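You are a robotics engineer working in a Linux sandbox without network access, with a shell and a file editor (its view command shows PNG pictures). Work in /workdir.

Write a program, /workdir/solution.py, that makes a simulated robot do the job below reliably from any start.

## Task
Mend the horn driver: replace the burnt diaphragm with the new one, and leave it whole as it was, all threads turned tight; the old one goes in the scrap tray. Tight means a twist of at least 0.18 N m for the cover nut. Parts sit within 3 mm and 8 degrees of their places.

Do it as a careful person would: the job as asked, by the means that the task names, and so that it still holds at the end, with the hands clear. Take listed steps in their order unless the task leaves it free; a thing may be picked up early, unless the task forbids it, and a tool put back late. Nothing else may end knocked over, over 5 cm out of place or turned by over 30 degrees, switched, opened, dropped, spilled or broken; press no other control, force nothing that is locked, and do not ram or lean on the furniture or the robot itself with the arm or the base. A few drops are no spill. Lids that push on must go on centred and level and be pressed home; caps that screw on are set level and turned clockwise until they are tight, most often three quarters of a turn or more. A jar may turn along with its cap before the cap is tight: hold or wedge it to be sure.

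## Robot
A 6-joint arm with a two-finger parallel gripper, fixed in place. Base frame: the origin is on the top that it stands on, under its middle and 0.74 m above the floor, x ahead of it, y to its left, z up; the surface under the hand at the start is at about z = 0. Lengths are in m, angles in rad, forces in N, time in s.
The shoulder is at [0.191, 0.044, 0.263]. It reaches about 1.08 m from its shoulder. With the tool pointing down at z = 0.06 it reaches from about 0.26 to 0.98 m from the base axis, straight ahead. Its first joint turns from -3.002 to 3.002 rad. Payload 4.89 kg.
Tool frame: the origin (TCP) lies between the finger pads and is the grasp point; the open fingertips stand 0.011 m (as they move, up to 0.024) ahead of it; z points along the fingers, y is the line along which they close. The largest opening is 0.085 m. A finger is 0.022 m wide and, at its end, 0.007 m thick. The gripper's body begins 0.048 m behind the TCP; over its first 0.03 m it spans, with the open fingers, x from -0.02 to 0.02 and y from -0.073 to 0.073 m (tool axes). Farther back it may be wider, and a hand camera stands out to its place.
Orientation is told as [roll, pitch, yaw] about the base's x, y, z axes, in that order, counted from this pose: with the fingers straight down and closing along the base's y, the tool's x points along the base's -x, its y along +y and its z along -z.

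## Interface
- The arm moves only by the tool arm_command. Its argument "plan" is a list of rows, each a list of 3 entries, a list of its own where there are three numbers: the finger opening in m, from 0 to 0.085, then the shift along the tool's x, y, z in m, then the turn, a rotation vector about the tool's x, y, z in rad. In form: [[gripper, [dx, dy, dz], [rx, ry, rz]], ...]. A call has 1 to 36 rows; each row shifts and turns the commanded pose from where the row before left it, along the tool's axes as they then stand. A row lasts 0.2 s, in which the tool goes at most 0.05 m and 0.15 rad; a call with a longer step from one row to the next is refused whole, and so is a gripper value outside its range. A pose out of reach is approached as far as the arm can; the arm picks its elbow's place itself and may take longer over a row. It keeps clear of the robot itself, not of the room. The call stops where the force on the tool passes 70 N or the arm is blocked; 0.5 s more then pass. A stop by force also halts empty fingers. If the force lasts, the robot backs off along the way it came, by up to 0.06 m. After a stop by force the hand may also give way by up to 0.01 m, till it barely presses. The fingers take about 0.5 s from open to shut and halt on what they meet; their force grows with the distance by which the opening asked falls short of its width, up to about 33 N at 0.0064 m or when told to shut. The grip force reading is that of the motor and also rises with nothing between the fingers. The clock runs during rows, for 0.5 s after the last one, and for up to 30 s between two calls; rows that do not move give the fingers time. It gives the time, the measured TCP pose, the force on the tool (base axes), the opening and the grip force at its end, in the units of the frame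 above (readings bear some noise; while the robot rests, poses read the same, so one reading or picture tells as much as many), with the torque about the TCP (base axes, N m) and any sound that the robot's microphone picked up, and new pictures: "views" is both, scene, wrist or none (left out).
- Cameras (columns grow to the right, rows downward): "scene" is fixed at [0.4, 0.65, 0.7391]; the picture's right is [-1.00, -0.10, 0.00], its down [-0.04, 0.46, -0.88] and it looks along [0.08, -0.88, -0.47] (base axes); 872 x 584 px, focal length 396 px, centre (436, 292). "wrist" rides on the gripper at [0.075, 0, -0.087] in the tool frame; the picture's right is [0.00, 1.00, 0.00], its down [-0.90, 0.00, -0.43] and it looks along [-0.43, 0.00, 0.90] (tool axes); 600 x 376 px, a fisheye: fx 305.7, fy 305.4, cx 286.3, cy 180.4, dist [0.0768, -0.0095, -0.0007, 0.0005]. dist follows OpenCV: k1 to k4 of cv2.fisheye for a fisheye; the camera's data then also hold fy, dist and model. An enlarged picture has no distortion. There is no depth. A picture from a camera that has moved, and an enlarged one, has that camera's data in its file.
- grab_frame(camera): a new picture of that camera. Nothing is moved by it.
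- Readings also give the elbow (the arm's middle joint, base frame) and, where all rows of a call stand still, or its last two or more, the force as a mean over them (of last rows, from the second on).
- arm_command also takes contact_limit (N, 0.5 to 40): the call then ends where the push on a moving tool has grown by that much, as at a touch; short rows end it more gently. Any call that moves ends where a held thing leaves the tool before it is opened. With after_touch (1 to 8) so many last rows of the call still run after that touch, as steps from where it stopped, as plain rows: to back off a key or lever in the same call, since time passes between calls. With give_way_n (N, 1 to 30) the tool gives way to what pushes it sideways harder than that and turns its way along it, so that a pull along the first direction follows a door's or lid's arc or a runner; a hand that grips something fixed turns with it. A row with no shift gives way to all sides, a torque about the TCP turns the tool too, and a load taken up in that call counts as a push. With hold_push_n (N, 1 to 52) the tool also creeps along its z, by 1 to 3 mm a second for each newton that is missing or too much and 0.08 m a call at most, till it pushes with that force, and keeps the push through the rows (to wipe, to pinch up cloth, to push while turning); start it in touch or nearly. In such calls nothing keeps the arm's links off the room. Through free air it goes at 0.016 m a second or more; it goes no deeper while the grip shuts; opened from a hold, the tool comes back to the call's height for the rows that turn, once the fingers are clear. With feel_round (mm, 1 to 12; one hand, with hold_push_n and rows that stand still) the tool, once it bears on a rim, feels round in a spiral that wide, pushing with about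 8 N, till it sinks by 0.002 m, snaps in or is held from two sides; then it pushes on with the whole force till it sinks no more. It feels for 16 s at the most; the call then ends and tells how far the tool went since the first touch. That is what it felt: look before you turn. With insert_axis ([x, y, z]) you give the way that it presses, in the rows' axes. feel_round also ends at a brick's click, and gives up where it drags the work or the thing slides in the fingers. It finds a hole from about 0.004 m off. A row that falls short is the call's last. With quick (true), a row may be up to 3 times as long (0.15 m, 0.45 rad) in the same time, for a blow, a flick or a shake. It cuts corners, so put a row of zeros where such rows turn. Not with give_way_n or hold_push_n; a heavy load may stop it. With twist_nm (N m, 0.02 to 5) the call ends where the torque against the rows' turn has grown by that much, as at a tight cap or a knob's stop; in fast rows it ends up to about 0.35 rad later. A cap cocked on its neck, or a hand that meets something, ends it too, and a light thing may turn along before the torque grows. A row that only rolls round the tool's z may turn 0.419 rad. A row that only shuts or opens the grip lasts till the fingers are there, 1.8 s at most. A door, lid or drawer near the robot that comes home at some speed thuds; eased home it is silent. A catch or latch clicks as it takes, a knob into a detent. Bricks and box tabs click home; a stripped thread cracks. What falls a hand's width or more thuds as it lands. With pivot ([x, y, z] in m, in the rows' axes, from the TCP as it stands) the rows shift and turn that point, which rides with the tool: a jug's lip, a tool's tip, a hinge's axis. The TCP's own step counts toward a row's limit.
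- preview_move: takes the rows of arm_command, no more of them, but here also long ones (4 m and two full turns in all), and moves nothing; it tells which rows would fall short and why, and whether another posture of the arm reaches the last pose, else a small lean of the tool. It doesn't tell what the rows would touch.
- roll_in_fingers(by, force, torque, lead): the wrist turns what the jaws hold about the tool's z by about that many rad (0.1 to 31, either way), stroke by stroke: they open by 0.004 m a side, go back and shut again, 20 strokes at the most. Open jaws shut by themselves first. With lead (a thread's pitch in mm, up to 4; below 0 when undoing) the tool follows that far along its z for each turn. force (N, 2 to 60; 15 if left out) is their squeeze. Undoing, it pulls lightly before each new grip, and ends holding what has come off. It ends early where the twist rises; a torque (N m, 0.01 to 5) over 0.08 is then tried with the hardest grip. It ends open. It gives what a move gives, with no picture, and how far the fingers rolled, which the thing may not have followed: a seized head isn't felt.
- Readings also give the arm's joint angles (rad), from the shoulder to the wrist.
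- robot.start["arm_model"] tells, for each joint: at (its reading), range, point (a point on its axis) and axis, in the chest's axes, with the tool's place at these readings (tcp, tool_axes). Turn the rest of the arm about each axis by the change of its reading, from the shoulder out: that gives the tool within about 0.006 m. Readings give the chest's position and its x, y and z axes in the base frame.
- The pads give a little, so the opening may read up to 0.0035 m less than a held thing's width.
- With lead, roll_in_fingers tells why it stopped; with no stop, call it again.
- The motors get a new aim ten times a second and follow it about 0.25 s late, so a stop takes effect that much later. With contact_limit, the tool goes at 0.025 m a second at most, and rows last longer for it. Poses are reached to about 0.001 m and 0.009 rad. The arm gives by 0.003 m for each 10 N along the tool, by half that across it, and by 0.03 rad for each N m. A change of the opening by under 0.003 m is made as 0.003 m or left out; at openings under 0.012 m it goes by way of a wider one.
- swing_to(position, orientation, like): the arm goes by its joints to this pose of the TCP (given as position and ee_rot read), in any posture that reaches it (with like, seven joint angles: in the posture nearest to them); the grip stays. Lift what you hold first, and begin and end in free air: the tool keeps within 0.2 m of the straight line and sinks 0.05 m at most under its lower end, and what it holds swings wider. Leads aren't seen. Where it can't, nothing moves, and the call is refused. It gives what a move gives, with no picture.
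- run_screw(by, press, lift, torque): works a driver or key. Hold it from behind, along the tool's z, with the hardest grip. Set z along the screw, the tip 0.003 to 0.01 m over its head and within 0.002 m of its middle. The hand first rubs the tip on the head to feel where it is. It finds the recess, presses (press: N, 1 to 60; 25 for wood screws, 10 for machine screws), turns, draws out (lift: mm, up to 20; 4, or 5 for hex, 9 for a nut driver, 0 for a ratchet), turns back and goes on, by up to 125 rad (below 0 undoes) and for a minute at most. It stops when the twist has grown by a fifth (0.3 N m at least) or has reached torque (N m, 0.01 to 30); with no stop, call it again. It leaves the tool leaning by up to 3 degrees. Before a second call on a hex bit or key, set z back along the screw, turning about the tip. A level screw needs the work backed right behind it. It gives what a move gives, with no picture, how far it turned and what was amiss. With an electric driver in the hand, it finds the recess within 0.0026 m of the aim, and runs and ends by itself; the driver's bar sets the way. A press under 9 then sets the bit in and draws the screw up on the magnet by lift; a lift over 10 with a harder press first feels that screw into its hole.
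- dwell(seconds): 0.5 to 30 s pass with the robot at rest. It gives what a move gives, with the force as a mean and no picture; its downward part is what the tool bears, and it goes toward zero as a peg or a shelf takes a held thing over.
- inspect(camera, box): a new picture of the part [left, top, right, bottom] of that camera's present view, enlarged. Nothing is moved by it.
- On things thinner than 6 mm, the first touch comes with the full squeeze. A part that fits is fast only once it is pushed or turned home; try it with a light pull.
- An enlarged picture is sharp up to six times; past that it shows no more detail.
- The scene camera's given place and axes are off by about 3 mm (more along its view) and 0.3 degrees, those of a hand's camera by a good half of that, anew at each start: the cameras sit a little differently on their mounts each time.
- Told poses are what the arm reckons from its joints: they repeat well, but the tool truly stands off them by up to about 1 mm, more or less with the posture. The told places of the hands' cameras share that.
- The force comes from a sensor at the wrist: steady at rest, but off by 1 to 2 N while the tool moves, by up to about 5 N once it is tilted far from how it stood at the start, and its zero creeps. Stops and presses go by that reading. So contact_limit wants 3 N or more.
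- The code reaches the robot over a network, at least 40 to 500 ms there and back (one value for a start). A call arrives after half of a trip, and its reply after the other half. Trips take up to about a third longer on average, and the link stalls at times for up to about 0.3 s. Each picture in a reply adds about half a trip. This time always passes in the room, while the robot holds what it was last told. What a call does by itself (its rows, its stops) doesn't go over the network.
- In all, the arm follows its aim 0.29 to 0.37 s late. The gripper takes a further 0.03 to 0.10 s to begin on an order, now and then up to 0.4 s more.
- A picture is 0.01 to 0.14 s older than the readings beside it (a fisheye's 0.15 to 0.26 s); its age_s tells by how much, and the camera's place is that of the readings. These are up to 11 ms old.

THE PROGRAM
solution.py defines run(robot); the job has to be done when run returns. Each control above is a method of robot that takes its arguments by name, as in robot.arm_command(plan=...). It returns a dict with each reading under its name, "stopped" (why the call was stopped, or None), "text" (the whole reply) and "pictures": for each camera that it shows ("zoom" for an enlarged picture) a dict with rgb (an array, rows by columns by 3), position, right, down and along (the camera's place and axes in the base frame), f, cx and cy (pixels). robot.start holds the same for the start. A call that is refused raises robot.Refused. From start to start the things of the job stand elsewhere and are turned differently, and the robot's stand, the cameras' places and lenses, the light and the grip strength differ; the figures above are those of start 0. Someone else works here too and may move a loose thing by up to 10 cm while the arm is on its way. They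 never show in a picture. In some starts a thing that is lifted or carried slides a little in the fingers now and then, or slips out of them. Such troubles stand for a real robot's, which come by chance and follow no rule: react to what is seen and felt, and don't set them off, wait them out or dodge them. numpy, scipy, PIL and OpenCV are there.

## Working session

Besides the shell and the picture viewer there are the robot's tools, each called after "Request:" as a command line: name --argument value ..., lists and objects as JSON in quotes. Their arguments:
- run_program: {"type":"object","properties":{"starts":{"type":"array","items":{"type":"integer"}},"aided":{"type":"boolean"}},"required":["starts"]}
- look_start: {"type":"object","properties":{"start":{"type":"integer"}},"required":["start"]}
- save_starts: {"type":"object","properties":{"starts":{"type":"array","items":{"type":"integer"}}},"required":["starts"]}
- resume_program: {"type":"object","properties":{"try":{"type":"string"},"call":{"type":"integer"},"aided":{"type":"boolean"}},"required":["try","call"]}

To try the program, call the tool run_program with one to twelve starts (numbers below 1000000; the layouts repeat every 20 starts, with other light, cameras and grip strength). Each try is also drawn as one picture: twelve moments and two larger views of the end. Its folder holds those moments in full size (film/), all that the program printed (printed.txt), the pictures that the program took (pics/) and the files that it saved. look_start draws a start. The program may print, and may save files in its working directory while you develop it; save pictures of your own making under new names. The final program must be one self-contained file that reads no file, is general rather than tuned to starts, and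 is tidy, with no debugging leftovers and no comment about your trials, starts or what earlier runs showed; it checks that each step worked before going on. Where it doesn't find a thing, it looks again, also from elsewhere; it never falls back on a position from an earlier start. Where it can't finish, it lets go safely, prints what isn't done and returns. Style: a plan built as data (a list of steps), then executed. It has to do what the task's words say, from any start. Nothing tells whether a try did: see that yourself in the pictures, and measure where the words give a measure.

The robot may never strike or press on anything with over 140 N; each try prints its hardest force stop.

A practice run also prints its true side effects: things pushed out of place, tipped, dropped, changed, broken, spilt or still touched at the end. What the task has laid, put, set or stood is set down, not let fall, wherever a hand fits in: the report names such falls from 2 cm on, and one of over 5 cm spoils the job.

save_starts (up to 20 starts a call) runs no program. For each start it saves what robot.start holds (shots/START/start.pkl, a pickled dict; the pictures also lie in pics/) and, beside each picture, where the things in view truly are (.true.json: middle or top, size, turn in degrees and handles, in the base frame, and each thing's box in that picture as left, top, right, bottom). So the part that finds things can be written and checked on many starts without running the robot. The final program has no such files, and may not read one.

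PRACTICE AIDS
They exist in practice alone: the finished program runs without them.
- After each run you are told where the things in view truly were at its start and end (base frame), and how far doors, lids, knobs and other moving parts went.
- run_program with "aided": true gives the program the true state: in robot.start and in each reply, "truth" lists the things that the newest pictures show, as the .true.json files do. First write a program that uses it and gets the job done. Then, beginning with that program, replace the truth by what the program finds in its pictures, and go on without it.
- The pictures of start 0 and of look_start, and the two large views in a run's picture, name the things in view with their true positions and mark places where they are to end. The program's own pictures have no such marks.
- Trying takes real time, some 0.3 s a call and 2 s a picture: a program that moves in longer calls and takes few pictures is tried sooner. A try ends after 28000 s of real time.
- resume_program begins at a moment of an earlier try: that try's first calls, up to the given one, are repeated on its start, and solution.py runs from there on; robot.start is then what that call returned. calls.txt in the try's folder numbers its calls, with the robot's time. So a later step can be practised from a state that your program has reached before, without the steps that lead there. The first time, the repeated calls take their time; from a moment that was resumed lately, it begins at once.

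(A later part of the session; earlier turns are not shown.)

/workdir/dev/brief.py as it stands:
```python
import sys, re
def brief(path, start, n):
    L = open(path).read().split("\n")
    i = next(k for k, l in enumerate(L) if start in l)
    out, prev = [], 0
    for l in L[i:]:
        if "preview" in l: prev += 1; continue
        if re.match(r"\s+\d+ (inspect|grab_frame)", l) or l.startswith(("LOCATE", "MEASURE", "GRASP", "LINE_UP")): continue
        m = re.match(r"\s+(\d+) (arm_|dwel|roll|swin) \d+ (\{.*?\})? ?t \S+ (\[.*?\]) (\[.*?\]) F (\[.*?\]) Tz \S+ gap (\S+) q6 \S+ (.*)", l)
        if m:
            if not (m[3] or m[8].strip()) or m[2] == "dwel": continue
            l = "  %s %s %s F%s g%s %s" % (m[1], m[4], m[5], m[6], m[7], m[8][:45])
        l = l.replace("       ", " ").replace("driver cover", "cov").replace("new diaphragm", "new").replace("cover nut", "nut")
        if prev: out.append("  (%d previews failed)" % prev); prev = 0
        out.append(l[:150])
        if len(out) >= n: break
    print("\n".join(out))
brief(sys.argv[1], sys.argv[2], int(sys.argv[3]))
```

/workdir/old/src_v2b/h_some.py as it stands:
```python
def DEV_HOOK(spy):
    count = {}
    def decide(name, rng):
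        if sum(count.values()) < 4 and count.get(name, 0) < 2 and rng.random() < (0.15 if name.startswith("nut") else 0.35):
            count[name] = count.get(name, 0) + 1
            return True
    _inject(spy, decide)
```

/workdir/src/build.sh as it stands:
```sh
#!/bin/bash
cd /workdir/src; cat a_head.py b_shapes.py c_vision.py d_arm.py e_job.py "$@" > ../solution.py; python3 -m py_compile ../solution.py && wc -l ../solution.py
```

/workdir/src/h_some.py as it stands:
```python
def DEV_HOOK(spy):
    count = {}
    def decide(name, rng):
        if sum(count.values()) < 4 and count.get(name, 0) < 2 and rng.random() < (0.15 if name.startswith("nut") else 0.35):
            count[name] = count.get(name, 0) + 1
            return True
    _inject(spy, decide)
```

Request:
run_program --starts '[80,84,85,87,90,91,94,96]' --aided true

```text
start 80: the program ran to its end; ended at 938 s after 393 calls; force stops 0; side effects: none; picture: runs/023_start80/film.png
truly, at the start (base frame, m): new diaphragm middle [0.446, -0.188, 0.009], turned -1.0 degrees; driver cover middle [0.389, -0.46, 0.052], turned 135.0 degrees; cover nut middle [0.366, -0.482, 0.06], turned 135.0 degrees; cover nut middle [0.437, -0.463, 0.06], turned 135.0 degrees; cover nut middle [0.385, -0.412, 0.06], turned 135.0 degrees; scrap top [0.62, -0.598, 0.004], turned 171.0 degrees; driver leaflet middle [0.201, -0.703, 0.133], turned 148.0 degrees; stock carton middle [-0.255, -0.368, 0.07], turned 140.0 degrees
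truly, at the end (base frame, m): driver cover middle [0.388, -0.459, 0.052], turned 135.0 degrees; cover nut middle [0.365, -0.481, 0.06], turned 102.0 degrees; cover nut middle [0.436, -0.463, 0.06], turned 86.0 degrees; cover nut middle [0.385, -0.411, 0.06], turned 97.0 degrees; burnt diaphragm middle [0.62, -0.598, 0.013], turned 135.0 degrees; scrap top [0.62, -0.598, 0.004], turned 171.0 degrees; driver magnet middle [0.395, -0.452, 0.028], turned 134.0 degrees; driver leaflet middle [0.201, -0.703, 0.133], turned 148.0 degrees; scrap tray middle [0.62, -0.598, 0.015], turned 171.0 degrees
The driver is mended and the burnt diaphragm is in the scrap tray.

start 84: the program ran to its end; ended at 1162 s after 549 calls; force stops 0; side effects: none; picture: runs/023_start84/film.png
truly, at the start (base frame, m): new diaphragm middle [0.212, -0.817, 0.009], turned 117.0 degrees; driver cover middle [0.25, -0.6, 0.052], turned -90.0 degrees; cover nut middle [0.282, -0.6, 0.06], turned -90.0 degrees; cover nut middle [0.219, -0.564, 0.06], turned -90.0 degrees; cover nut middle [0.219, -0.636, 0.06], turned -90.0 degrees; scrap top [0.182, -0.413, 0.004], turned -76.0 degrees; parts bin middle [0.61, -0.04, 0.063], turned -86.0 degrees; driver leaflet middle [0.54, -0.645, 0.133], turned -70.0 degrees; scrap tray middle [0.182, -0.413, 0.015], turned -76.0 degrees
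truly, at the end (base frame, m): driver cover middle [0.235, -0.589, 0.052], turned 29.0 degrees; cover nut middle [0.282, -0.599, 0.06], turned 25.0 degrees; cover nut middle [0.219, -0.562, 0.06], turned 27.0 degrees; cover nut middle [0.219, -0.635, 0.06], turned 29.0 degrees; burnt diaphragm middle [0.189, -0.412, 0.013], turned -90.0 degrees; scrap top [0.182, -0.413, 0.004], turned -76.0 degrees; driver magnet middle [0.24, -0.598, 0.028], turned -90.0 degrees; scrap tray middle [0.182, -0.413, 0.015], turned -76.0 degrees; driver leaflet middle [0.54, -0.645, 0.133], turned -70.0 degrees
unscrew nut 1: the fingers met something on the way to the nut 1
put the cover back: the cover is not seen well in the fingers
The driver is mended and the burnt diaphragm is in the scrap tray.

start 85: the program ran to its end; ended at 1172 s after 430 calls; force stops 0; side effects: none; picture: runs/023_start85/film.png
truly, at the start (base frame, m): new diaphragm middle [0.519, -0.372, 0.009], turned -63.0 degrees; driver cover middle [0.6, -0.25, 0.052], turned -180.0 degrees; cover nut middle [0.6, -0.282, 0.06], turned -180.0 degrees; cover nut middle [0.636, -0.219, 0.06], turned -180.0 degrees; cover nut middle [0.564, -0.219, 0.06], turned -180.0 degrees; scrap top [0.921, -0.203, 0.004], turned 166.0 degrees; driver magnet middle [0.6, -0.24, 0.028], turned 180.0 degrees
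truly, at the end (base frame, m): driver cover middle [0.6, -0.249, 0.052], turned -180.0 degrees; cover nut middle [0.599, -0.281, 0.06], turned 172.0 degrees; cover nut middle [0.635, -0.218, 0.06], turned 153.0 degrees; cover nut middle [0.563, -0.219, 0.06], turned 168.0 degrees; burnt diaphragm middle [0.922, -0.201, 0.013], turned -180.0 degrees; scrap top [0.921, -0.203, 0.004], turned 166.0 degrees; driver magnet middle [0.599, -0.239, 0.028], turned -180.0 degrees; driver leaflet middle [0.656, -0.552, 0.133], turned -180.0 degrees; scrap tray middle [0.921, -0.203, 0.015], turned 166.0 degrees
unscrew nut 1: the nut 1 is not between the fingers
unscrew nut 1: the part left the fingers
lift off the clamp ring: the clamp ring is not between the fingers
put the burnt diaphragm in the scrap tray: the fingers met something on the way to the burnt diaphragm
The driver is mended and the burnt diaphragm is in the scrap tray.

start 87: the program ran to its end; ended at 1201 s after 499 calls; force stops 0; side effects: none; picture: runs/023_start87/film.png
truly, at the start (base frame, m): new diaphragm middle [0.182, -0.768, 0.009], turned -65.0 degrees; driver cover middle [0.2, -0.55, 0.052], turned -90.0 degrees; cover nut middle [0.232, -0.55, 0.06], turned -90.0 degrees; cover nut middle [0.169, -0.514, 0.06], turned -90.0 degrees; cover nut middle [0.169, -0.586, 0.06], turned -90.0 degrees; scrap top [0.222, -0.304, 0.004], turned -88.0 degrees
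truly, at the end (base frame, m): driver cover middle [0.2, -0.549, 0.052], turned -90.0 degrees; cover nut middle [0.232, -0.549, 0.06], turned 23.0 degrees; cover nut middle [0.169, -0.513, 0.06], turned 23.0 degrees; cover nut middle [0.169, -0.586, 0.06], turned -70.0 degrees; burnt diaphragm middle [0.221, -0.305, 0.013], turned -90.0 degrees; scrap top [0.222, -0.304, 0.004], turned -88.0 degrees; driver magnet middle [0.19, -0.549, 0.028], turned -90.0 degrees; scrap tray middle [0.222, -0.304, 0.015], turned -88.0 degrees; driver leaflet middle [0.529, -0.527, 0.133], turned -84.0 degrees
unscrew nut 2: the nut 2 is not between the fingers
screw nut 2 on tight: the part left the fingers
The driver is mended and the burnt diaphragm is in the scrap tray.

start 90: the program ran to its end; ended at 1114 s after 414 calls; force stops 0; side effects: none; picture: runs/023_start90/film.png
truly, at the start (base frame, m): new diaphragm middle [0.222, -0.576, 0.009], turned 73.0 degrees; driver cover middle [0.25, -0.45, 0.052], turned -90.0 degrees; cover nut middle [0.282, -0.45, 0.06], turned -90.0 degrees; cover nut middle [0.219, -0.414, 0.06], turned -90.0 degrees; cover nut middle [0.219, -0.486, 0.06], turned -90.0 degrees; scrap top [0.304, -0.26, 0.004], turned -70.0 degrees; driver magnet middle [0.24, -0.45, 0.028], turned -90.0 degrees; scrap tray middle [0.304, -0.26, 0.015], turned -70.0 degrees; driver leaflet middle [0.582, -0.39, 0.133], turned -84.0 degrees
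truly, at the end (base frame, m): driver cover middle [0.26, -0.423, 0.052], turned -97.0 degrees; cover nut middle [0.291, -0.427, 0.06], turned 11.0 degrees; cover nut middle [0.233, -0.384, 0.06], turned 21.0 degrees; cover nut middle [0.225, -0.456, 0.06], turned 21.0 degrees; burnt diaphragm middle [0.304, -0.261, 0.013], turned -90.0 degrees; scrap top [0.304, -0.26, 0.004], turned -70.0 degrees; driver magnet middle [0.25, -0.422, 0.028], turned -97.0 degrees; scrap tray middle [0.304, -0.26, 0.015], turned -70.0 degrees; driver leaflet middle [0.582, -0.39, 0.133], turned -84.0 degrees
lift off the cover: the cover is not between the fingers
The driver is mended and the burnt diaphragm is in the scrap tray.

start 91: the program ran to its end; ended at 1069 s after 499 calls; force stops 0; side effects: none; picture: runs/023_start91/film.png
truly, at the start (base frame, m): new diaphragm middle [0.133, -0.696, 0.009], turned 174.0 degrees; driver cover middle [0.15, -0.55, 0.052], turned -90.0 degrees; cover nut middle [0.182, -0.55, 0.06], turned -90.0 degrees; cover nut middle [0.119, -0.514, 0.06], turned -90.0 degrees; cover nut middle [0.119, -0.586, 0.06], turned -90.0 degrees; scrap top [0.171, -0.295, 0.004], turned -60.0 degrees; driver magnet middle [0.14, -0.55, 0.028], turned -90.0 degrees; scrap tray middle [0.171, -0.295, 0.015], turned -60.0 degrees
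truly, at the end (base frame, m): driver cover middle [0.151, -0.549, 0.052], turned -90.0 degrees; cover nut middle [0.183, -0.549, 0.06], turned 30.0 degrees; cover nut middle [0.12, -0.513, 0.06], turned 45.0 degrees; cover nut middle [0.12, -0.586, 0.06], turned 41.0 degrees; burnt diaphragm middle [0.17, -0.296, 0.013], turned -90.0 degrees; scrap top [0.171, -0.295, 0.004], turned -60.0 degrees; driver magnet middle [0.141, -0.549, 0.028], turned -90.0 degrees; driver leaflet middle [0.455, -0.525, 0.133], turned -76.0 degrees; scrap tray middle [0.171, -0.295, 0.015], turned -60.0 degrees
unscrew nut 1: the fingers met something on the way to the nut 1
The driver is mended and the burnt diaphragm is in the scrap tray.

start 94: the program ran to its end; ended at 953 s after 354 calls; force stops 0; side effects: none; picture: runs/023_start94/film.png
truly, at the start (base frame, m): new diaphragm middle [0.465, -0.262, 0.009], turned -114.0 degrees; driver cover middle [0.6, -0.25, 0.052], turned -180.0 degrees; cover nut middle [0.6, -0.282, 0.06], turned -180.0 degrees; cover nut middle [0.636, -0.219, 0.06], turned -180.0 degrees; cover nut middle [0.564, -0.219, 0.06], turned -180.0 degrees; scrap top [0.923, -0.22, 0.004], turned -170.0 degrees; driver magnet middle [0.6, -0.24, 0.028], turned 180.0 degrees; driver leaflet middle [0.512, -0.521, 0.133], turned -177.0 degrees
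truly, at the end (base frame, m): driver cover middle [0.599, -0.25, 0.052], turned -180.0 degrees; cover nut middle [0.6, -0.281, 0.06], turned 171.0 degrees; cover nut middle [0.636, -0.218, 0.06], turned 149.0 degrees; cover nut middle [0.563, -0.219, 0.06], turned 171.0 degrees; burnt diaphragm middle [0.923, -0.221, 0.013], turned -180.0 degrees; scrap top [0.923, -0.22, 0.004], turned -170.0 degrees; driver magnet middle [0.599, -0.239, 0.028], turned -180.0 degrees; driver leaflet middle [0.512, -0.521, 0.133], turned -177.0 degrees; scrap tray middle [0.923, -0.22, 0.015], turned -170.0 degrees
The driver is mended and the burnt diaphragm is in the scrap tray.

start 96: the program ran to its end; ended at 1008 s after 431 calls; force stops 0; side effects: none; picture: runs/023_start96/film.png
truly, at the start (base frame, m): new diaphragm middle [0.247, 0.578, 0.009], turned -69.0 degrees; driver cover middle [0.15, 0.6, 0.052], turned -90.0 degrees; cover nut middle [0.182, 0.6, 0.06], turned -90.0 degrees; cover nut middle [0.119, 0.636, 0.06], turned -90.0 degrees; cover nut middle [0.119, 0.564, 0.06], turned -90.0 degrees; scrap top [0.106, 0.826, 0.004], turned -125.0 degrees; driver magnet middle [0.14, 0.6, 0.028], turned -90.0 degrees
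truly, at the end (base frame, m): driver cover middle [0.15, 0.598, 0.052], turned -89.0 degrees; cover nut middle [0.181, 0.599, 0.06], turned -118.0 degrees; cover nut middle [0.118, 0.634, 0.06], turned -125.0 degrees; cover nut middle [0.119, 0.562, 0.06], turned -127.0 degrees; burnt diaphragm middle [0.105, 0.827, 0.013], turned -90.0 degrees; scrap top [0.106, 0.827, 0.004], turned -125.0 degrees; driver magnet middle [0.139, 0.598, 0.028], turned -89.0 degrees; driver leaflet middle [0.402, 0.503, 0.133], turned -90.0 degrees; scrap tray middle [0.106, 0.827, 0.015], turned -125.0 degrees
unscrew nut 3: the nut 3 is not between the fingers
The driver is mended and the burnt diaphragm is in the scrap tray.
```

```bash
cd /workdir; grep -h "TRUTH MOVED" runs/0*/log.txt | awk '{print $3,$4}' | sort | uniq -c; grep "TRUTH MOVED \(driver\|scrap\)" runs/0*/log.txt | cut -c1-140 | head; python3 dev/brief.py runs/023_start84/log.txt "===== put the cover back" 60
```

```text
      2 driver leaflet
      6 driver magnet
    108 new diaphragm
runs/015_start30/log.txt:   TRUTH MOVED driver leaflet [ 0.582 -0.39   0.133] [ 0.621 -0.384  0.133]
runs/015_start30/log.txt:   TRUTH MOVED driver leaflet [ 0.622 -0.384  0.133] [ 0.673 -0.355  0.133]
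runs/018_start42/log.txt:   TRUTH MOVED driver magnet [ 0.466 -0.381  0.028] [ 0.464 -0.377  0.028]
runs/018_start42/log.txt:   TRUTH MOVED driver magnet [ 0.464 -0.377  0.028] [ 0.459 -0.362  0.028]
runs/018_start42/log.txt:   TRUTH MOVED driver magnet [ 0.459 -0.362  0.028] [ 0.458 -0.34   0.028]
runs/018_start42/log.txt:   TRUTH MOVED driver magnet [ 0.458 -0.34   0.028] [ 0.453 -0.324  0.028]
runs/018_start42/log.txt:   TRUTH MOVED driver magnet [ 0.453 -0.324  0.028] [ 0.449 -0.308  0.028]
runs/023_start90/log.txt:   TRUTH MOVED driver magnet [ 0.24  -0.449  0.028] [ 0.25  -0.424  0.028]
===== put the cover back 513.9
   -> (0.0700 -0.6793 0.0295 yaw -179.9 tilt 0.0)
 track cov (0.0700 -0.6792 -0.0000 yaw -179.9 tilt 0.1) e0.84 b1.00 a1.00 TRUE [0.08, -0.68] foot 0.0 yaw -180.0 tilt 0
   -> True (0.0701 -0.6792 0.0000 yaw -179.9 tilt 0.0)
PICK cover
   -> (0.0701 -0.6792 0.0295 yaw -179.9 tilt 0.0)
  248 [0.0702, -0.6796, 0.0303] [0.002, 0.0, -0.002] F[-0.6, -0.6, 0.7] g0.0671 
  250 [0.0703, -0.6793, 0.0536] [0.002, 0.0, 0.007] F[-0.3, -0.4, -1.0] g0.0569 
INJECT shift driver [0.03863176 0.07041363]
LOWER driver  0.024
 track driver magnet (0.2792 -0.5352 0.0000 yaw -162.7 tilt 0.0) e0.07 b0.38 a0.33 TRUE [0.24, -0.599] foot 0.0 yaw -180.0 tilt 0
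 track driver magnet (0.2742 -0.5327 0.0000 yaw -180.0 tilt 0.0) e0.02 b0.38 a0.25 TRUE [0.24, -0.599] foot 0.0 yaw -180.0 tilt 0
HUNT driver  
 search driver magnet (0.2396 -0.5983 0.0000 yaw -178.4 tilt 0.0) e0.96 b0.92 a1.00 TRUE [0.24, -0.599] foot 0.0 yaw -180.0 tilt 0
 search driver magnet (0.2401 -0.5983 0.0000 yaw -179.5 tilt 0.0) e0.99 b1.00 a1.00 TRUE [0.24, -0.599] foot 0.0 yaw -180.0 tilt 0
 track driver magnet (0.2405 -0.5987 0.0000 yaw -179.7 tilt 0.0) e0.64 b0.98 a0.47 TRUE [0.24, -0.599] foot 0.0 yaw -180.0 tilt 0
 track cov (0.2415 -0.5990 0.0688 yaw 164.5 tilt 5.7) e0.08 b1.00 a0.40 TRUE [0.225, -0.603] foot 0.023 yaw -175.0 tilt 99
 search cov (0.2278 -0.5937 0.0754 yaw 149.8 tilt 11.4) e0.12 b0.99 a0.40 TRUE [0.225, -0.603] foot 0.023 yaw -175.0 tilt 99
PRINT put the cover back: the cover is not seen well in the fingers
LET_GO
FREE_SPOT cover
   -> (0.0700 -0.6800 0.0000 yaw -179.6 tilt 0.0)
LOWER   0.012
 track cov (0.0665 -0.6752 0.0281 yaw 157.6 tilt 18.7) e0.11 b0.87 a0.73 TRUE [0.055, -0.685] foot -0.018 yaw -176.0 tilt 101
 search cov (0.0742 -0.6726 0.0131 yaw 153.9 tilt 20.1) e0.16 b0.98 a0.53 TRUE [0.055, -0.685] foot -0.018 yaw -176.0 tilt 101
   in hand (0.0001 -0.0003 -0.0303 yaw -0.3 tilt 0.0)
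  264 [0.0694, -0.6816, 0.0531] [-0.011, 0.016, 0.011] F[0.0, -1.3, 2.4] g0.0566 stopped in row 3: the force on the tool chang
   rest height 0.0228
FREE_SPOT cover
   -> (0.0800 -0.7700 0.0000 yaw -179.8 tilt 0.0)
LOWER   0.012
 track cov (0.0780 -0.7640 0.0269 yaw 156.4 tilt 19.5) e0.11 b0.89 a0.60 TRUE [0.065, -0.775] foot -0.018 yaw -176.0 tilt 100
 search cov (0.0735 -0.7663 0.0286 yaw 150.7 tilt 20.5) e0.17 b0.90 a0.80 TRUE [0.065, -0.775] foot -0.018 yaw -176.0 tilt 100
   in hand (0.0001 -0.0003 -0.0303 yaw -0.3 tilt 0.0)
  269 [0.0807, -0.7712, 0.0532] [-0.004, -0.004, 0.01] F[-0.8, -1.5, 2.1] g0.0566 stopped in row 3: the force on the tool chang
   rest height 0.0229
FREE_SPOT cover
   -> (0.1500 -0.8300 0.0000 yaw -179.8 tilt 0.0)
LOWER   0.012
 track cov (0.1490 -0.8240 0.0199 yaw 153.8 tilt 18.7) e0.12 b0.94 a0.65 TRUE [0.135, -0.834] foot -0.018 yaw -176.0 tilt 101
 search cov (0.1492 -0.8253 0.0230 yaw 148.8 tilt 35.8) e0.16 b0.90 a0.80 TRUE [0.135, -0.834] foot -0.018 yaw -176.0 tilt 101
   in hand (0.0001 -0.0003 -0.0303 yaw -0.3 tilt 0.0)
  274 [0.1498, -0.8305, 0.053] [0.0, 0.007, 0.009] F[-0.2, -0.7, 2.6] g0.0566 stopped in row 3: the force on the tool chang
   rest height 0.0227
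  276 [0.1502, -0.8293, 0.0535] [0.009, -0.004, 0.009] F[0.0, -0.9, 1.4] g0.0566 stopped in row 9: the force on the tool chang
RELEASE
RUMMAGE cover 
 search cov (0.1673 -0.8470 0.0057 yaw 36.6 tilt 20.8) e0.45 b0.96 a1.00 TRUE [0.157, -0.85] foot 0.0 yaw -146.0 tilt 180
 search cov (0.1648 -0.8441 0.0241 yaw 33.5 tilt 179.8) e0.89 b1.00 a1.00 TRUE [0.157, -0.85] foot 0.0 yaw -146.0 tilt 180
 search cov (0.1336 -0.8360 0.0252 yaw 42.7 tilt 84.5) e0.36 b0.97 a0.39 TRUE [0.157, -0.85] foot 0.0 yaw -146.0 tilt 180
   -> True (0.1648 -0.8441 0.0241 yaw 153.5 tilt 179.8)
RUMMAGE cover 
 search cov (0.1653 -0.8468 0.0120 yaw 31.6 tilt 20.3) e0.51 b0.97 a1.00 TRUE [0.157, -0.85] foot 0.0 yaw -146.0 tilt 180
 search cov (0.1651 -0.8444 0.0246 yaw 33.5 tilt 180.0) e0.88 b1.00 a0.97 TRUE [0.157, -0.85] foot 0.0 yaw -146.0 tilt 180
 search cov (0.1802 -0.8128 0.0232 yaw 135.5 tilt 83.1) e0.27 b0.99 a0.59 TRUE [0.157, -0.85] foot 0.0 yaw -146.0 tilt 180
   -> True (0.1651 -0.8444 0.0246 yaw 153.5 tilt 180.0)
PICK cover
  (4 previews failed)
   -> (0.1646 -0.8366 0.0261 yaw 93.5 tilt 28.6)
  299 [0.1653, -0.836, 0.0263] [0.005, -0.504, -1.511] F[-0.7, 0.0, 0.5] g0.0671 
```

```bash
cd /workdir; python3 dev/brief.py runs/023_start90/log.txt "===== lift off the cover" 24
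```

```text
===== lift off the cover 360.3
VISIT driver
 track driver magnet (0.2399 -0.4498 0.0000 yaw 179.7 tilt 0.0) e0.93 b1.00 a0.89 TRUE [0.24, -0.449] foot 0.0 yaw -180.0 tilt 0
 track cov (0.2400 -0.4498 0.0398 yaw 179.8 tilt 0.2) e0.74 b1.00 a0.07 TRUE [0.25, -0.449] foot 0.04 yaw -180.0 tilt 0
   -> True (0.2399 -0.4498 0.0400 yaw 179.7 tilt 0.0)
INJECT shift driver [ 0.00092781 -0.09517413]
PICK cover
   -> (0.2408 -0.5450 0.0695 yaw 179.7 tilt 0.0)
  120 [0.2404, -0.5452, 0.0698] [0.0, -0.002, -0.003] F[0.2, -0.2, 1.2] g0.0668 
PRINT lift off the cover: the cover is not between the fingers
LET_GO
VISIT driver
 track driver magnet (0.2398 -0.5399 0.0000 yaw -155.9 tilt 0.0) e0.08 b0.24 a0.76 TRUE [0.24, -0.449] foot 0.0 yaw -180.0 tilt 0
 track driver magnet (0.2383 -0.5382 0.0000 yaw 179.7 tilt 0.0) e0.04 b0.14 a0.63 TRUE [0.24, -0.449] foot 0.0 yaw -180.0 tilt 0
HUNT driver  
 search driver magnet (0.2397 -0.4502 0.0000 yaw 177.9 tilt 0.0) e0.87 b0.99 a1.00 TRUE [0.24, -0.449] foot 0.0 yaw -180.0 tilt 0
 search driver magnet (0.2405 -0.4494 0.0000 yaw 179.6 tilt 0.0) e0.99 b1.00 a1.00 TRUE [0.24, -0.449] foot 0.0 yaw -180.0 tilt 0
 track driver magnet (0.2398 -0.4499 0.0000 yaw 179.6 tilt 0.0) e0.93 b1.00 a0.88 TRUE [0.24, -0.449] foot 0.0 yaw -180.0 tilt 0
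 track cov (0.2400 -0.4499 0.0397 yaw 179.7 tilt 0.2) e0.76 b1.00 a0.07 TRUE [0.25, -0.449] foot 0.04 yaw -180.0 tilt 0
   -> True (0.2398 -0.4499 0.0400 yaw 179.7 tilt 0.0)
PICK cover
   -> (0.2398 -0.4499 0.0695 yaw 179.7 tilt 0.0)
  138 [0.2397, -0.4499, 0.0697] [0.002, 0.001, -0.007] F[-0.2, 0.1, 1.0] g0.0668 
  140 [0.2398, -0.4498, 0.0928] [-0.007, 0.002, -0.007] F[0.3, -0.3, -0.3] g0.0567 
```

```bash
cd /workdir; n=$(grep -n "TRUTH MOVED driver" runs/023_start90/log.txt | cut -d: -f1); sed -n "$((n-12)),$((n+3))p" runs/023_start90/log.txt | cut -c1-200; echo; sed -n '/INJECT shift driver \[0.0386/,+8p' runs/023_start84/log.txt | cut -c1-220
```

```text
PICK clamp ring
GRASP clamp ring
   -> (0.1396 -0.6309 0.0240 yaw 179.7 tilt 0.0)
   219 arm_ 4  t 561.8 [0.1396, -0.6312, 0.0423] [0.0, 0.003, -0.004] F [0.49, -0.82, 0.69] Tz 0.03 gap 0.0581 q6 -1.653 
   220 arm_ 5 {'contact_limit': 6} t 563.8 [0.1396, -0.6308, 0.0239] [0.0, 0.003, -0.004] F [0.6, -0.3, 1.1] Tz 0.01 gap 0.0581 q6 -1.653 
   221 arm_ 3  t 566.4 [0.1397, -0.6308, 0.0241] [0.0, -0.005, -0.003] F [0.68, -0.37, 1.32] Tz 0.01 gap 0.0479 q6 -1.656 
   222 arm_ 8 {'contact_limit': 10} t 569.2 [0.1398, -0.6306, 0.0474] [0.0, -0.005, -0.003] F [0.7, -0.6, -0.1] Tz 0.0 gap 0.0479 q6 -1.656 
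INJECT shift driver [0.03511067 0.08540643]
LOWER driver  0.010999999999999996
   223 arm_ 21  t 574.6 [0.2756, -0.3648, 0.085] [0.005, 0.0, -0.007] F [0.55, -0.71, 0.4] Tz 0.01 gap 0.0479 q6 -1.353 
   224 inspect
   TRUTH MOVED new diaphragm [ 0.241 -0.45   0.049] [ 0.25  -0.424  0.049]
   TRUTH MOVED driver magnet [ 0.24  -0.449  0.028] [ 0.25  -0.424  0.028]
       track driver magnet (0.2729 -0.3710 0.0000 yaw -159.3 tilt 0.0) e0.11 b0.29 a0.46 TRUE [0.25, -0.424] foot 0.0 yaw -187.0 tilt 0
       track driver magnet (0.2722 -0.3616 0.0000 yaw 179.7 tilt 0.0) e0.03 b0.26 a0.44 TRUE [0.25, -0.424] foot 0.0 yaw -187.0 tilt 0
HUNT driver  

INJECT shift driver [0.03863176 0.07041363]
LOWER driver  0.024
   251 arm_ 19  t 533.1 [0.2793, -0.5289, 0.0934] [0.0, 0.0, 0.003] F [-0.88, -0.95, 0.05] Tz 0.03 gap 0.0566 q6 -1.419 
   252 inspect
       track driver magnet (0.2792 -0.5352 0.0000 yaw -162.7 tilt 0.0) e0.07 b0.38 a0.33 TRUE [0.24, -0.599] foot 0.0 yaw -180.0 tilt 0
       track driver magnet (0.2742 -0.5327 0.0000 yaw -180.0 tilt 0.0) e0.02 b0.38 a0.25 TRUE [0.24, -0.599] foot 0.0 yaw -180.0 tilt 0
HUNT driver  
   254 arm_ 12  t 537.6 [0.2791, -0.5279, 0.3596] [0.0, 0.0, 0.003] F [-0.44, -0.43, -0.28] Tz -0.01 gap 0.0566 q6 -1.417 
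   255 grab_frame
```

```bash
cd /workdir; src/build.sh z_dev.py h_inject.py h_some.py
```

```text
1555 ../solution.py
```

Request:
run_program --starts '[100,101,103,105,106,109,111,112,113,114,116,118]' --aided true

```text
start 100: the program ran to its end; ended at 1240 s after 531 calls; force stops 0; side effects: none; picture: runs/024_start100/film.png
truly, at the start (base frame, m): new diaphragm middle [0.446, -0.188, 0.009], turned -1.0 degrees; driver cover middle [0.389, -0.46, 0.052], turned 135.0 degrees; cover nut middle [0.366, -0.482, 0.06], turned 135.0 degrees; cover nut middle [0.437, -0.463, 0.06], turned 135.0 degrees; cover nut middle [0.385, -0.412, 0.06], turned 135.0 degrees; scrap top [0.62, -0.598, 0.004], turned 171.0 degrees; driver magnet middle [0.396, -0.453, 0.028], turned 135.0 degrees; driver leaflet middle [0.201, -0.703, 0.133], turned 148.0 degrees
truly, at the end (base frame, m): driver cover middle [0.389, -0.459, 0.052], turned 135.0 degrees; cover nut middle [0.366, -0.482, 0.06], turned 106.0 degrees; cover nut middle [0.436, -0.463, 0.06], turned 128.0 degrees; cover nut middle [0.384, -0.411, 0.06], turned 101.0 degrees; burnt diaphragm middle [0.619, -0.598, 0.013], turned 135.0 degrees; scrap top [0.62, -0.598, 0.004], turned 171.0 degrees; driver magnet middle [0.395, -0.452, 0.028], turned 135.0 degrees; driver leaflet middle [0.201, -0.703, 0.133], turned 148.0 degrees; scrap tray middle [0.62, -0.598, 0.015], turned 171.0 degrees
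unscrew nut 3: the part left the fingers
lift off the cover: the part left the fingers
lift off the cover: the fingers met something on the way to the cover
lift off the cover: the part left the fingers
lift off the clamp ring: the part left the fingers
screw nut 3 on tight: the part left the fingers
The driver is mended and the burnt diaphragm is in the scrap tray.

start 101: the program ran to its end; ended at 1072 s after 444 calls; force stops 0; side effects: none; picture: runs/024_start101/film.png
truly, at the start (base frame, m): new diaphragm middle [0.594, -0.266, 0.009], turned 87.0 degrees; driver cover middle [0.6, -0.15, 0.052], turned -180.0 degrees; cover nut middle [0.6, -0.182, 0.06], turned -180.0 degrees; cover nut middle [0.636, -0.119, 0.06], turned -180.0 degrees; cover nut middle [0.564, -0.119, 0.06], turned -180.0 degrees; scrap top [0.929, -0.178, 0.004], turned 153.0 degrees; driver magnet middle [0.6, -0.14, 0.028], turned 180.0 degrees
truly, at the end (base frame, m): driver cover middle [0.6, -0.15, 0.052], turned 180.0 degrees; cover nut middle [0.599, -0.182, 0.06], turned 157.0 degrees; cover nut middle [0.636, -0.119, 0.06], turned 9.0 degrees; cover nut middle [0.563, -0.119, 0.06], turned 150.0 degrees; burnt diaphragm middle [0.93, -0.176, 0.013], turned -180.0 degrees; scrap top [0.929, -0.178, 0.004], turned 153.0 degrees; driver magnet middle [0.599, -0.14, 0.028], turned 180.0 degrees; driver leaflet middle [0.534, -0.452, 0.133], turned 170.0 degrees; scrap tray middle [0.929, -0.178, 0.015], turned 153.0 degrees
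unscrew nut 3: the part left the fingers
lift off the cover: the part left the fingers
lift off the cover: the part left the fingers
lift off the clamp ring: the part left the fingers
The driver is mended and the burnt diaphragm is in the scrap tray.

start 103: the program ran to its end; ended at 1167 s after 449 calls; force stops 0; side effects: none; picture: runs/024_start103/film.png
truly, at the start (base frame, m): new diaphragm middle [0.31, -0.507, 0.009], turned -95.0 degrees; driver cover middle [0.2, -0.6, 0.052], turned -90.0 degrees; cover nut middle [0.232, -0.6, 0.06], turned -90.0 degrees; cover nut middle [0.169, -0.564, 0.06], turned -90.0 degrees; cover nut middle [0.169, -0.636, 0.06], turned -90.0 degrees; scrap top [0.195, -0.264, 0.004], turned -105.0 degrees; driver leaflet middle [0.525, -0.669, 0.133], turned -91.0 degrees; scrap tray middle [0.195, -0.264, 0.015], turned -105.0 degrees; driver magnet middle [0.19, -0.6, 0.028], turned -90.0 degrees
truly, at the end (base frame, m): driver cover middle [0.185, -0.608, 0.052], turned 150.0 degrees; cover nut middle [0.232, -0.599, 0.06], turned 30.0 degrees; cover nut middle [0.169, -0.562, 0.06], turned 27.0 degrees; cover nut middle [0.168, -0.635, 0.06], turned 29.0 degrees; burnt diaphragm middle [0.194, -0.264, 0.013], turned -90.0 degrees; scrap top [0.195, -0.264, 0.004], turned -105.0 degrees; driver magnet middle [0.19, -0.599, 0.028], turned -90.0 degrees; driver leaflet middle [0.525, -0.669, 0.133], turned -91.0 degrees; scrap tray middle [0.195, -0.264, 0.015], turned -105.0 degrees
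unscrew nut 3: the part left the fingers
lift off the cover: the part left the fingers
lift off the clamp ring: the part left the fingers
put the burnt diaphragm in the scrap tray: the part left the fingers
The driver is mended and the burnt diaphragm is in the scrap tray.

start 105: the program ran to its end; ended at 1063 s after 461 calls; force stops 0; side effects: none; picture: runs/024_start105/film.png
truly, at the start (base frame, m): new diaphragm middle [0.519, -0.372, 0.009], turned -63.0 degrees; driver cover middle [0.6, -0.25, 0.052], turned -180.0 degrees; cover nut middle [0.6, -0.282, 0.06], turned -180.0 degrees; cover nut middle [0.636, -0.219, 0.06], turned -180.0 degrees; cover nut middle [0.564, -0.219, 0.06], turned -180.0 degrees; scrap top [0.921, -0.203, 0.004], turned 166.0 degrees; driver magnet middle [0.6, -0.24, 0.028], turned 180.0 degrees; driver leaflet middle [0.656, -0.552, 0.133], turned -180.0 degrees
truly, at the end (base frame, m): driver cover middle [0.599, -0.25, 0.052], turned 180.0 degrees; cover nut middle [0.599, -0.281, 0.06], turned 171.0 degrees; cover nut middle [0.636, -0.219, 0.06], turned 153.0 degrees; cover nut middle [0.563, -0.218, 0.06], turned 139.0 degrees; burnt diaphragm middle [0.922, -0.203, 0.013], turned -180.0 degrees; scrap top [0.921, -0.203, 0.004], turned 166.0 degrees; driver magnet middle [0.599, -0.239, 0.028], turned 180.0 degrees; driver leaflet middle [0.656, -0.552, 0.133], turned -180.0 degrees; scrap tray middle [0.921, -0.203, 0.015], turned 166.0 degrees
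unscrew nut 2: the part left the fingers
lift off the clamp ring: the part left the fingers
put the cover back: the part left the fingers
The driver is mended and the burnt diaphragm is in the scrap tray.

start 106: the program ran to its end; ended at 1183 s after 515 calls; force stops 0; side effects: none; picture: runs/024_start106/film.png
truly, at the start (base frame, m): new diaphragm middle [0.091, -0.754, 0.009], turned 158.0 degrees; driver cover middle [0.25, -0.5, 0.052], turned -90.0 degrees; cover nut middle [0.282, -0.5, 0.06], turned -90.0 degrees; cover nut middle [0.219, -0.464, 0.06], turned -90.0 degrees; cover nut middle [0.219, -0.536, 0.06], turned -90.0 degrees; scrap top [0.188, -0.26, 0.004], turned -68.0 degrees; driver magnet middle [0.24, -0.5, 0.028], turned -90.0 degrees
truly, at the end (base frame, m): driver cover middle [0.25, -0.5, 0.052], turned -90.0 degrees; cover nut middle [0.282, -0.5, 0.06], turned 23.0 degrees; cover nut middle [0.219, -0.463, 0.06], turned 26.0 degrees; cover nut middle [0.219, -0.536, 0.06], turned -41.0 degrees; burnt diaphragm middle [0.188, -0.26, 0.013], turned -90.0 degrees; scrap top [0.188, -0.26, 0.004], turned -68.0 degrees; driver magnet middle [0.24, -0.499, 0.028], turned -90.0 degrees; scrap tray middle [0.188, -0.26, 0.015], turned -68.0 degrees; driver leaflet middle [0.542, -0.608, 0.133], turned -78.0 degrees
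unscrew nut 2: the part left the fingers
lift off the cover: the part left the fingers
put the burnt diaphragm in the scrap tray: the part left the fingers
The driver is mended and the burnt diaphragm is in the scrap tray.

start 109: the program ran to its end; ended at 991 s after 431 calls; force stops 0; side effects: none; picture: runs/024_start109/film.png
truly, at the start (base frame, m): new diaphragm middle [0.007, -0.593, 0.009], turned 4.0 degrees; driver cover middle [0.2, -0.55, 0.052], turned -90.0 degrees; cover nut middle [0.232, -0.55, 0.06], turned -90.0 degrees; cover nut middle [0.169, -0.514, 0.06], turned -90.0 degrees; cover nut middle [0.169, -0.586, 0.06], turned -90.0 degrees; scrap top [0.291, -0.263, 0.004], turned -115.0 degrees
truly, at the end (base frame, m): driver cover middle [0.2, -0.55, 0.052], turned -91.0 degrees; cover nut middle [0.232, -0.55, 0.06], turned 22.0 degrees; cover nut middle [0.169, -0.513, 0.06], turned 26.0 degrees; cover nut middle [0.169, -0.586, 0.06], turned 27.0 degrees; burnt diaphragm middle [0.291, -0.264, 0.013], turned -90.0 degrees; scrap top [0.291, -0.263, 0.004], turned -115.0 degrees; driver magnet middle [0.19, -0.55, 0.028], turned -90.0 degrees; driver leaflet middle [0.518, -0.411, 0.133], turned -99.0 degrees; scrap tray middle [0.291, -0.263, 0.015], turned -115.0 degrees
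fit the new diaphragm: the part left the fingers
fit the new diaphragm: the part left the fingers
The driver is mended and the burnt diaphragm is in the scrap tray.

start 111: the program ran to its end; ended at 921 s after 497 calls; force stops 0; side effects: none; picture: runs/024_start111/film.png
truly, at the start (base frame, m): new diaphragm middle [0.133, -0.696, 0.009], turned 174.0 degrees; driver cover middle [0.15, -0.55, 0.052], turned -90.0 degrees; cover nut middle [0.182, -0.55, 0.06], turned -90.0 degrees; cover nut middle [0.119, -0.514, 0.06], turned -90.0 degrees; cover nut middle [0.119, -0.586, 0.06], turned -90.0 degrees; scrap top [0.171, -0.295, 0.004], turned -60.0 degrees
truly, at the end (base frame, m): driver cover middle [0.15, -0.549, 0.052], turned -90.0 degrees; cover nut middle [0.182, -0.549, 0.06], turned 29.0 degrees; cover nut middle [0.119, -0.513, 0.06], turned -132.0 degrees; cover nut middle [0.119, -0.585, 0.06], turned 41.0 degrees; burnt diaphragm middle [0.17, -0.296, 0.013], turned -90.0 degrees; scrap top [0.171, -0.295, 0.004], turned -60.0 degrees; driver magnet middle [0.14, -0.549, 0.028], turned -90.0 degrees; driver leaflet middle [0.455, -0.525, 0.133], turned -76.0 degrees; scrap tray middle [0.171, -0.295, 0.015], turned -60.0 degrees
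unscrew nut 3: the part left the fingers
lift off the clamp ring: the part left the fingers
The driver is mended and the burnt diaphragm is in the scrap tray.

start 112: the program ran to its end; ended at 1160 s after 468 calls; force stops 0; side effects: none; picture: runs/024_start112/film.png
truly, at the start (base frame, m): new diaphragm middle [0.283, -0.644, 0.009], turned 121.0 degrees; driver cover middle [0.248, -0.53, 0.052], turned 135.0 degrees; cover nut middle [0.225, -0.553, 0.06], turned 135.0 degrees; cover nut middle [0.295, -0.534, 0.06], turned 135.0 degrees; cover nut middle [0.244, -0.483, 0.06], turned 135.0 degrees; scrap top [0.485, -0.754, 0.004], turned 135.0 degrees; driver magnet middle [0.255, -0.523, 0.028], turned 135.0 degrees; driver leaflet middle [-0.041, -0.673, 0.133], turned 149.0 degrees
truly, at the end (base frame, m): driver cover middle [0.247, -0.529, 0.052], turned 135.0 degrees; cover nut middle [0.224, -0.552, 0.06], turned 114.0 degrees; cover nut middle [0.295, -0.533, 0.06], turned 113.0 degrees; cover nut middle [0.243, -0.482, 0.06], turned 111.0 degrees; burnt diaphragm middle [0.485, -0.753, 0.013], turned 135.0 degrees; scrap top [0.485, -0.754, 0.004], turned 135.0 degrees; driver magnet middle [0.254, -0.522, 0.028], turned 135.0 degrees; driver leaflet middle [-0.041, -0.673, 0.133], turned 149.0 degrees; scrap tray middle [0.485, -0.754, 0.015], turned 135.0 degrees
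unscrew nut 1: the part left the fingers
lift off the cover: the part left the fingers
lift off the cover: the part left the fingers
lift off the clamp ring: the part left the fingers
The driver is mended and the burnt diaphragm is in the scrap tray.

start 113: the program ran to its end; ended at 1082 s after 481 calls; force stops 0; side effects: none; picture: runs/024_start113/film.png
truly, at the start (base frame, m): new diaphragm middle [0.333, -0.3, 0.009], turned 27.0 degrees; driver cover middle [0.495, -0.141, 0.052], turned -45.0 degrees; cover nut middle [0.518, -0.119, 0.06], turned -45.0 degrees; cover nut middle [0.447, -0.137, 0.06], turned -45.0 degrees; cover nut middle [0.499, -0.189, 0.06], turned -45.0 degrees; scrap top [0.318, 0.114, 0.004], turned -8.0 degrees; driver magnet middle [0.488, -0.148, 0.028], turned -45.0 degrees; driver leaflet middle [0.64, 0.167, 0.133], turned -58.0 degrees
truly, at the end (base frame, m): driver cover middle [0.494, -0.141, 0.052], turned -45.0 degrees; cover nut middle [0.516, -0.117, 0.06], turned 60.0 degrees; cover nut middle [0.446, -0.136, 0.06], turned 70.0 degrees; cover nut middle [0.497, -0.188, 0.06], turned 75.0 degrees; burnt diaphragm middle [0.328, 0.118, 0.013], turned -45.0 degrees; scrap top [0.318, 0.114, 0.004], turned -8.0 degrees; driver magnet middle [0.486, -0.147, 0.028], turned -45.0 degrees; driver leaflet middle [0.64, 0.167, 0.133], turned -58.0 degrees; scrap tray middle [0.318, 0.114, 0.015], turned -8.0 degrees
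lift off the cover: the part left the fingers
lift off the cover: the part left the fingers
lift off the clamp ring: the part left the fingers
put the burnt diaphragm in the scrap tray: the part left the fingers
The driver is mended and the burnt diaphragm is in the scrap tray.

start 114: the program ran to its end; ended at 1115 s after 447 calls; force stops 0; side effects: none; picture: runs/024_start114/film.png
truly, at the start (base frame, m): new diaphragm middle [0.465, -0.262, 0.009], turned -114.0 degrees; driver cover middle [0.6, -0.25, 0.052], turned 180.0 degrees; cover nut middle [0.6, -0.282, 0.06], turned 180.0 degrees; cover nut middle [0.636, -0.219, 0.06], turned 180.0 degrees; cover nut middle [0.564, -0.219, 0.06], turned 180.0 degrees; scrap top [0.923, -0.221, 0.004], turned -170.0 degrees
truly, at the end (base frame, m): driver cover middle [0.599, -0.25, 0.052], turned -180.0 degrees; cover nut middle [0.599, -0.282, 0.06], turned 170.0 degrees; cover nut middle [0.635, -0.219, 0.06], turned 18.0 degrees; cover nut middle [0.562, -0.219, 0.06], turned 156.0 degrees; burnt diaphragm middle [0.923, -0.22, 0.013], turned -180.0 degrees; scrap top [0.923, -0.221, 0.004], turned -170.0 degrees; driver magnet middle [0.599, -0.24, 0.028], turned -180.0 degrees; driver leaflet middle [0.512, -0.521, 0.133], turned -177.0 degrees; scrap tray middle [0.923, -0.221, 0.015], turned -170.0 degrees
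unscrew nut 3: the part left the fingers
fit the new diaphragm: the part left the fingers
put the clamp ring back: the part left the fingers
The driver is mended and the burnt diaphragm is in the scrap tray.

start 116: the program ran to its end; ended at 1406 s after 517 calls; force stops 0; side effects: none; picture: runs/024_start116/film.png
truly, at the start (base frame, m): new diaphragm middle [0.247, 0.578, 0.009], turned -69.0 degrees; driver cover middle [0.15, 0.6, 0.052], turned -90.0 degrees; cover nut middle [0.182, 0.6, 0.06], turned -90.0 degrees; cover nut middle [0.119, 0.636, 0.06], turned -90.0 degrees; cover nut middle [0.119, 0.564, 0.06], turned -90.0 degrees; scrap top [0.106, 0.826, 0.004], turned -125.0 degrees; driver magnet middle [0.14, 0.6, 0.028], turned -90.0 degrees; driver leaflet middle [0.402, 0.503, 0.133], turned -90.0 degrees; scrap tray middle [0.106, 0.826, 0.015], turned -125.0 degrees
truly, at the end (base frame, m): driver cover middle [0.152, 0.598, 0.052], turned -90.0 degrees; cover nut middle [0.183, 0.598, 0.06], turned -118.0 degrees; cover nut middle [0.12, 0.635, 0.06], turned -97.0 degrees; cover nut middle [0.12, 0.562, 0.06], turned -127.0 degrees; burnt diaphragm middle [0.106, 0.827, 0.013], turned -90.0 degrees; scrap top [0.106, 0.827, 0.004], turned -125.0 degrees; driver magnet middle [0.141, 0.598, 0.028], turned -90.0 degrees; driver leaflet middle [0.402, 0.503, 0.133], turned -90.0 degrees; scrap tray middle [0.106, 0.827, 0.015], turned -125.0 degrees
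fit the new diaphragm: the part left the fingers
put the cover back: the part left the fingers
screw nut 3 on tight: the part left the fingers
The driver is mended and the burnt diaphragm is in the scrap tray.

start 118: the program ran to its end; ended at 1185 s after 521 calls; force stops 0; side effects: none; picture: runs/024_start118/film.png
truly, at the start (base frame, m): new diaphragm middle [0.191, -0.313, 0.009], turned -85.0 degrees; driver cover middle [0.2, -0.5, 0.052], turned -90.0 degrees; cover nut middle [0.232, -0.5, 0.06], turned -90.0 degrees; cover nut middle [0.169, -0.464, 0.06], turned -90.0 degrees; cover nut middle [0.169, -0.536, 0.06], turned -90.0 degrees; scrap top [0.368, -0.293, 0.004], turned -76.0 degrees
truly, at the end (base frame, m): driver cover middle [0.2, -0.499, 0.052], turned -90.0 degrees; cover nut middle [0.232, -0.499, 0.06], turned 149.0 degrees; cover nut middle [0.169, -0.462, 0.06], turned 168.0 degrees; cover nut middle [0.168, -0.535, 0.06], turned 26.0 degrees; burnt diaphragm middle [0.367, -0.294, 0.013], turned -90.0 degrees; scrap top [0.368, -0.293, 0.004], turned -76.0 degrees; driver magnet middle [0.19, -0.499, 0.028], turned -90.0 degrees; driver leaflet middle [0.49, -0.634, 0.133], turned -99.0 degrees; scrap tray middle [0.368, -0.293, 0.015], turned -76.0 degrees
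unscrew nut 1: the part left the fingers
unscrew nut 3: the part left the fingers
put the burnt diaphragm in the scrap tray: the part left the fingers
put the clamp ring back: the part left the fingers
The driver is mended and the burnt diaphragm is in the scrap tray.
```

```bash
cd /workdir; python3 dev/brief.py runs/024_start103/log.txt "===== lift off the cover" 26 | cut -c1-130; grep -h " roll " runs/02[1-4]*/log.txt | sed 's/.*Tz/Tz/' | sed 's/gap.*q6 [^ ]*//' | sed 's/[0-9.-]\+/#/g' | sort | uniq -c; grep -h -B3 " roll " runs/024_start118/log.txt | cut -c1-330 | tail -9
```

```text
===== lift off the cover 340.8
VISIT driver
 track driver magnet (0.1897 -0.5997 0.0000 yaw 179.9 tilt 0.0) e0.94 b1.00 a0.83 TRUE [0.19, -0.599] foot 0.0 yaw -180.0 tilt 0
 track cov (0.1897 -0.5997 0.0399 yaw 179.9 tilt 0.2) e0.75 b1.00 a0.07 TRUE [0.2, -0.599] foot 0.04 yaw -180.0 tilt 0
   -> True (0.1897 -0.5997 0.0400 yaw 179.8 tilt 0.0)
PICK cover
   -> (0.1897 -0.5997 0.0695 yaw 179.8 tilt 0.0)
  122 [0.1901, -0.5999, 0.0698] [0.003, 0.004, -0.002] F[0.7, -0.4, 0.5] g0.0672 
  124 [0.1901, -0.5992, 0.093] [0.003, 0.004, -0.002] F[0.5, 0.1, -0.4] g0.0568 
FREE_SPOT cover
  (1 previews failed)
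   -> (0.0200 -0.6400 0.0000 yaw 179.8 tilt 0.0)
LOWER   0.012
INJECT drop cover row 5 of 17
PRINT lift off the cover: the part left the fingers
LET_GO
RUMMAGE cover 
 search cov (0.0287 -0.6122 0.0179 yaw 77.2 tilt 3.3) e0.51 b0.91 a1.00 TRUE [0.022, -0.606] foot 0.0 yaw -223.0 tilt 180
 search cov (0.0288 -0.6122 0.0230 yaw 77.2 tilt 177.3) e0.87 b1.00 a1.00 TRUE [0.022, -0.606] foot 0.0 yaw -223.0 tilt 180
 search cov (0.1464 -0.5641 0.0234 yaw -47.7 tilt 73.9) e0.36 b0.96 a0.31 TRUE [0.022, -0.606] foot 0.0 yaw -223.0 tilt 180
   -> True (0.0288 -0.6122 0.0230 yaw -162.9 tilt 177.3)
RUMMAGE cover 
 search cov (0.0290 -0.6131 0.0155 yaw -42.5 tilt 2.7) e0.51 b0.85 a1.00 TRUE [0.022, -0.606] foot 0.0 yaw -223.0 tilt 180
 search cov (0.0295 -0.6126 0.0225 yaw -43.0 tilt 178.8) e0.84 b1.00 a1.00 TRUE [0.022, -0.606] foot 0.0 yaw -223.0 tilt 180
 search cov (0.0340 -0.5994 0.0300 yaw 70.9 tilt 104.7) e0.24 b1.00 a0.74 TRUE [0.022, -0.606] foot 0.0 yaw -223.0 tilt 180
   -> True (0.0295 -0.6126 0.0225 yaw -163.0 tilt 178.8)
     99 Tz #  fingers rolled: # | strokes: # | stopped: the twist at the wrist rose to the torque asked for
      3 Tz #  stops so far: #, the hardest at # N | fingers rolled: # | strokes: # | stopped: the twist at the wrist rose to the torque asked for
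   445 arm_ 16 {'twist_nm': 0.15} t 993.2 [0.1686, -0.536, 0.0912] [0.002, 0.004, 1.845] F [1.0, -0.4, -0.5] Tz -0.39 gap 0.0252 q6 2.82 stopped in row 16: the torque grew by the amount asked; the commanded pose is now the measured one
   446 dwel 0 {'seconds': 0.5} t 994.4 [0.1686, -0.536, 0.0912] [0.002, 0.004, 1.855] F [0.68, 0.09, -0.07] Tz -0.18 gap 0.0252 q6 2.81 
   447 arm_ 2  t 995.8 [0.1686, -0.536, 0.0912] [0.002, 0.004, 1.865] F [0.24, 0.05, -0.31] Tz 0.0 gap 0.0364 q6 2.8 
   448 roll 0 {'by': 9, 'torque': 0.28, 'lead': 0.8} t 1016.4 [0.1685, -0.5361, 0.0911] [0.002, -0.004, -1.347] F [0.37, -0.27, -0.46] Tz 0.0 gap 0.0384 q6 -0.272 fingers rolled: 0.0 | strokes: 2 | stopped: the twist at the wrist rose to the torque asked for
--
   494 arm_ 16 {'twist_nm': 0.15} t 1130.5 [0.1686, -0.4628, 0.0911] [-0.002, -0.001, 1.953] F [0.2, 0.3, 0.0] Tz -0.09 gap 0.0252 q6 2.704 stopped in row 16: the torque grew by the amount asked; the commanded pose is now the measured one
   495 dwel 0 {'seconds': 0.5} t 1131.6 [0.1686, -0.4628, 0.0911] [-0.002, -0.002, 1.967] F [0.69, 0.44, -0.29] Tz -0.04 gap 0.0252 q6 2.69 
   496 arm_ 2  t 1133.0 [0.1686, -0.4627, 0.0911] [-0.002, -0.002, 1.967] F [0.68, -0.15, -0.41] Tz 0.0 gap 0.0364 q6 2.69 
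   497 roll 0 {'by': 9, 'torque': 0.28, 'lead': 0.8} t 1153.6 [0.1687, -0.4629, 0.0907] [-0.002, 0.002, -1.489] F [0.64, -0.28, -0.62] Tz 0.0 gap 0.0384 q6 -0.136 fingers rolled: 0.14 | strokes: 2 | stopped: the twist at the wrist rose to the torque asked for
```

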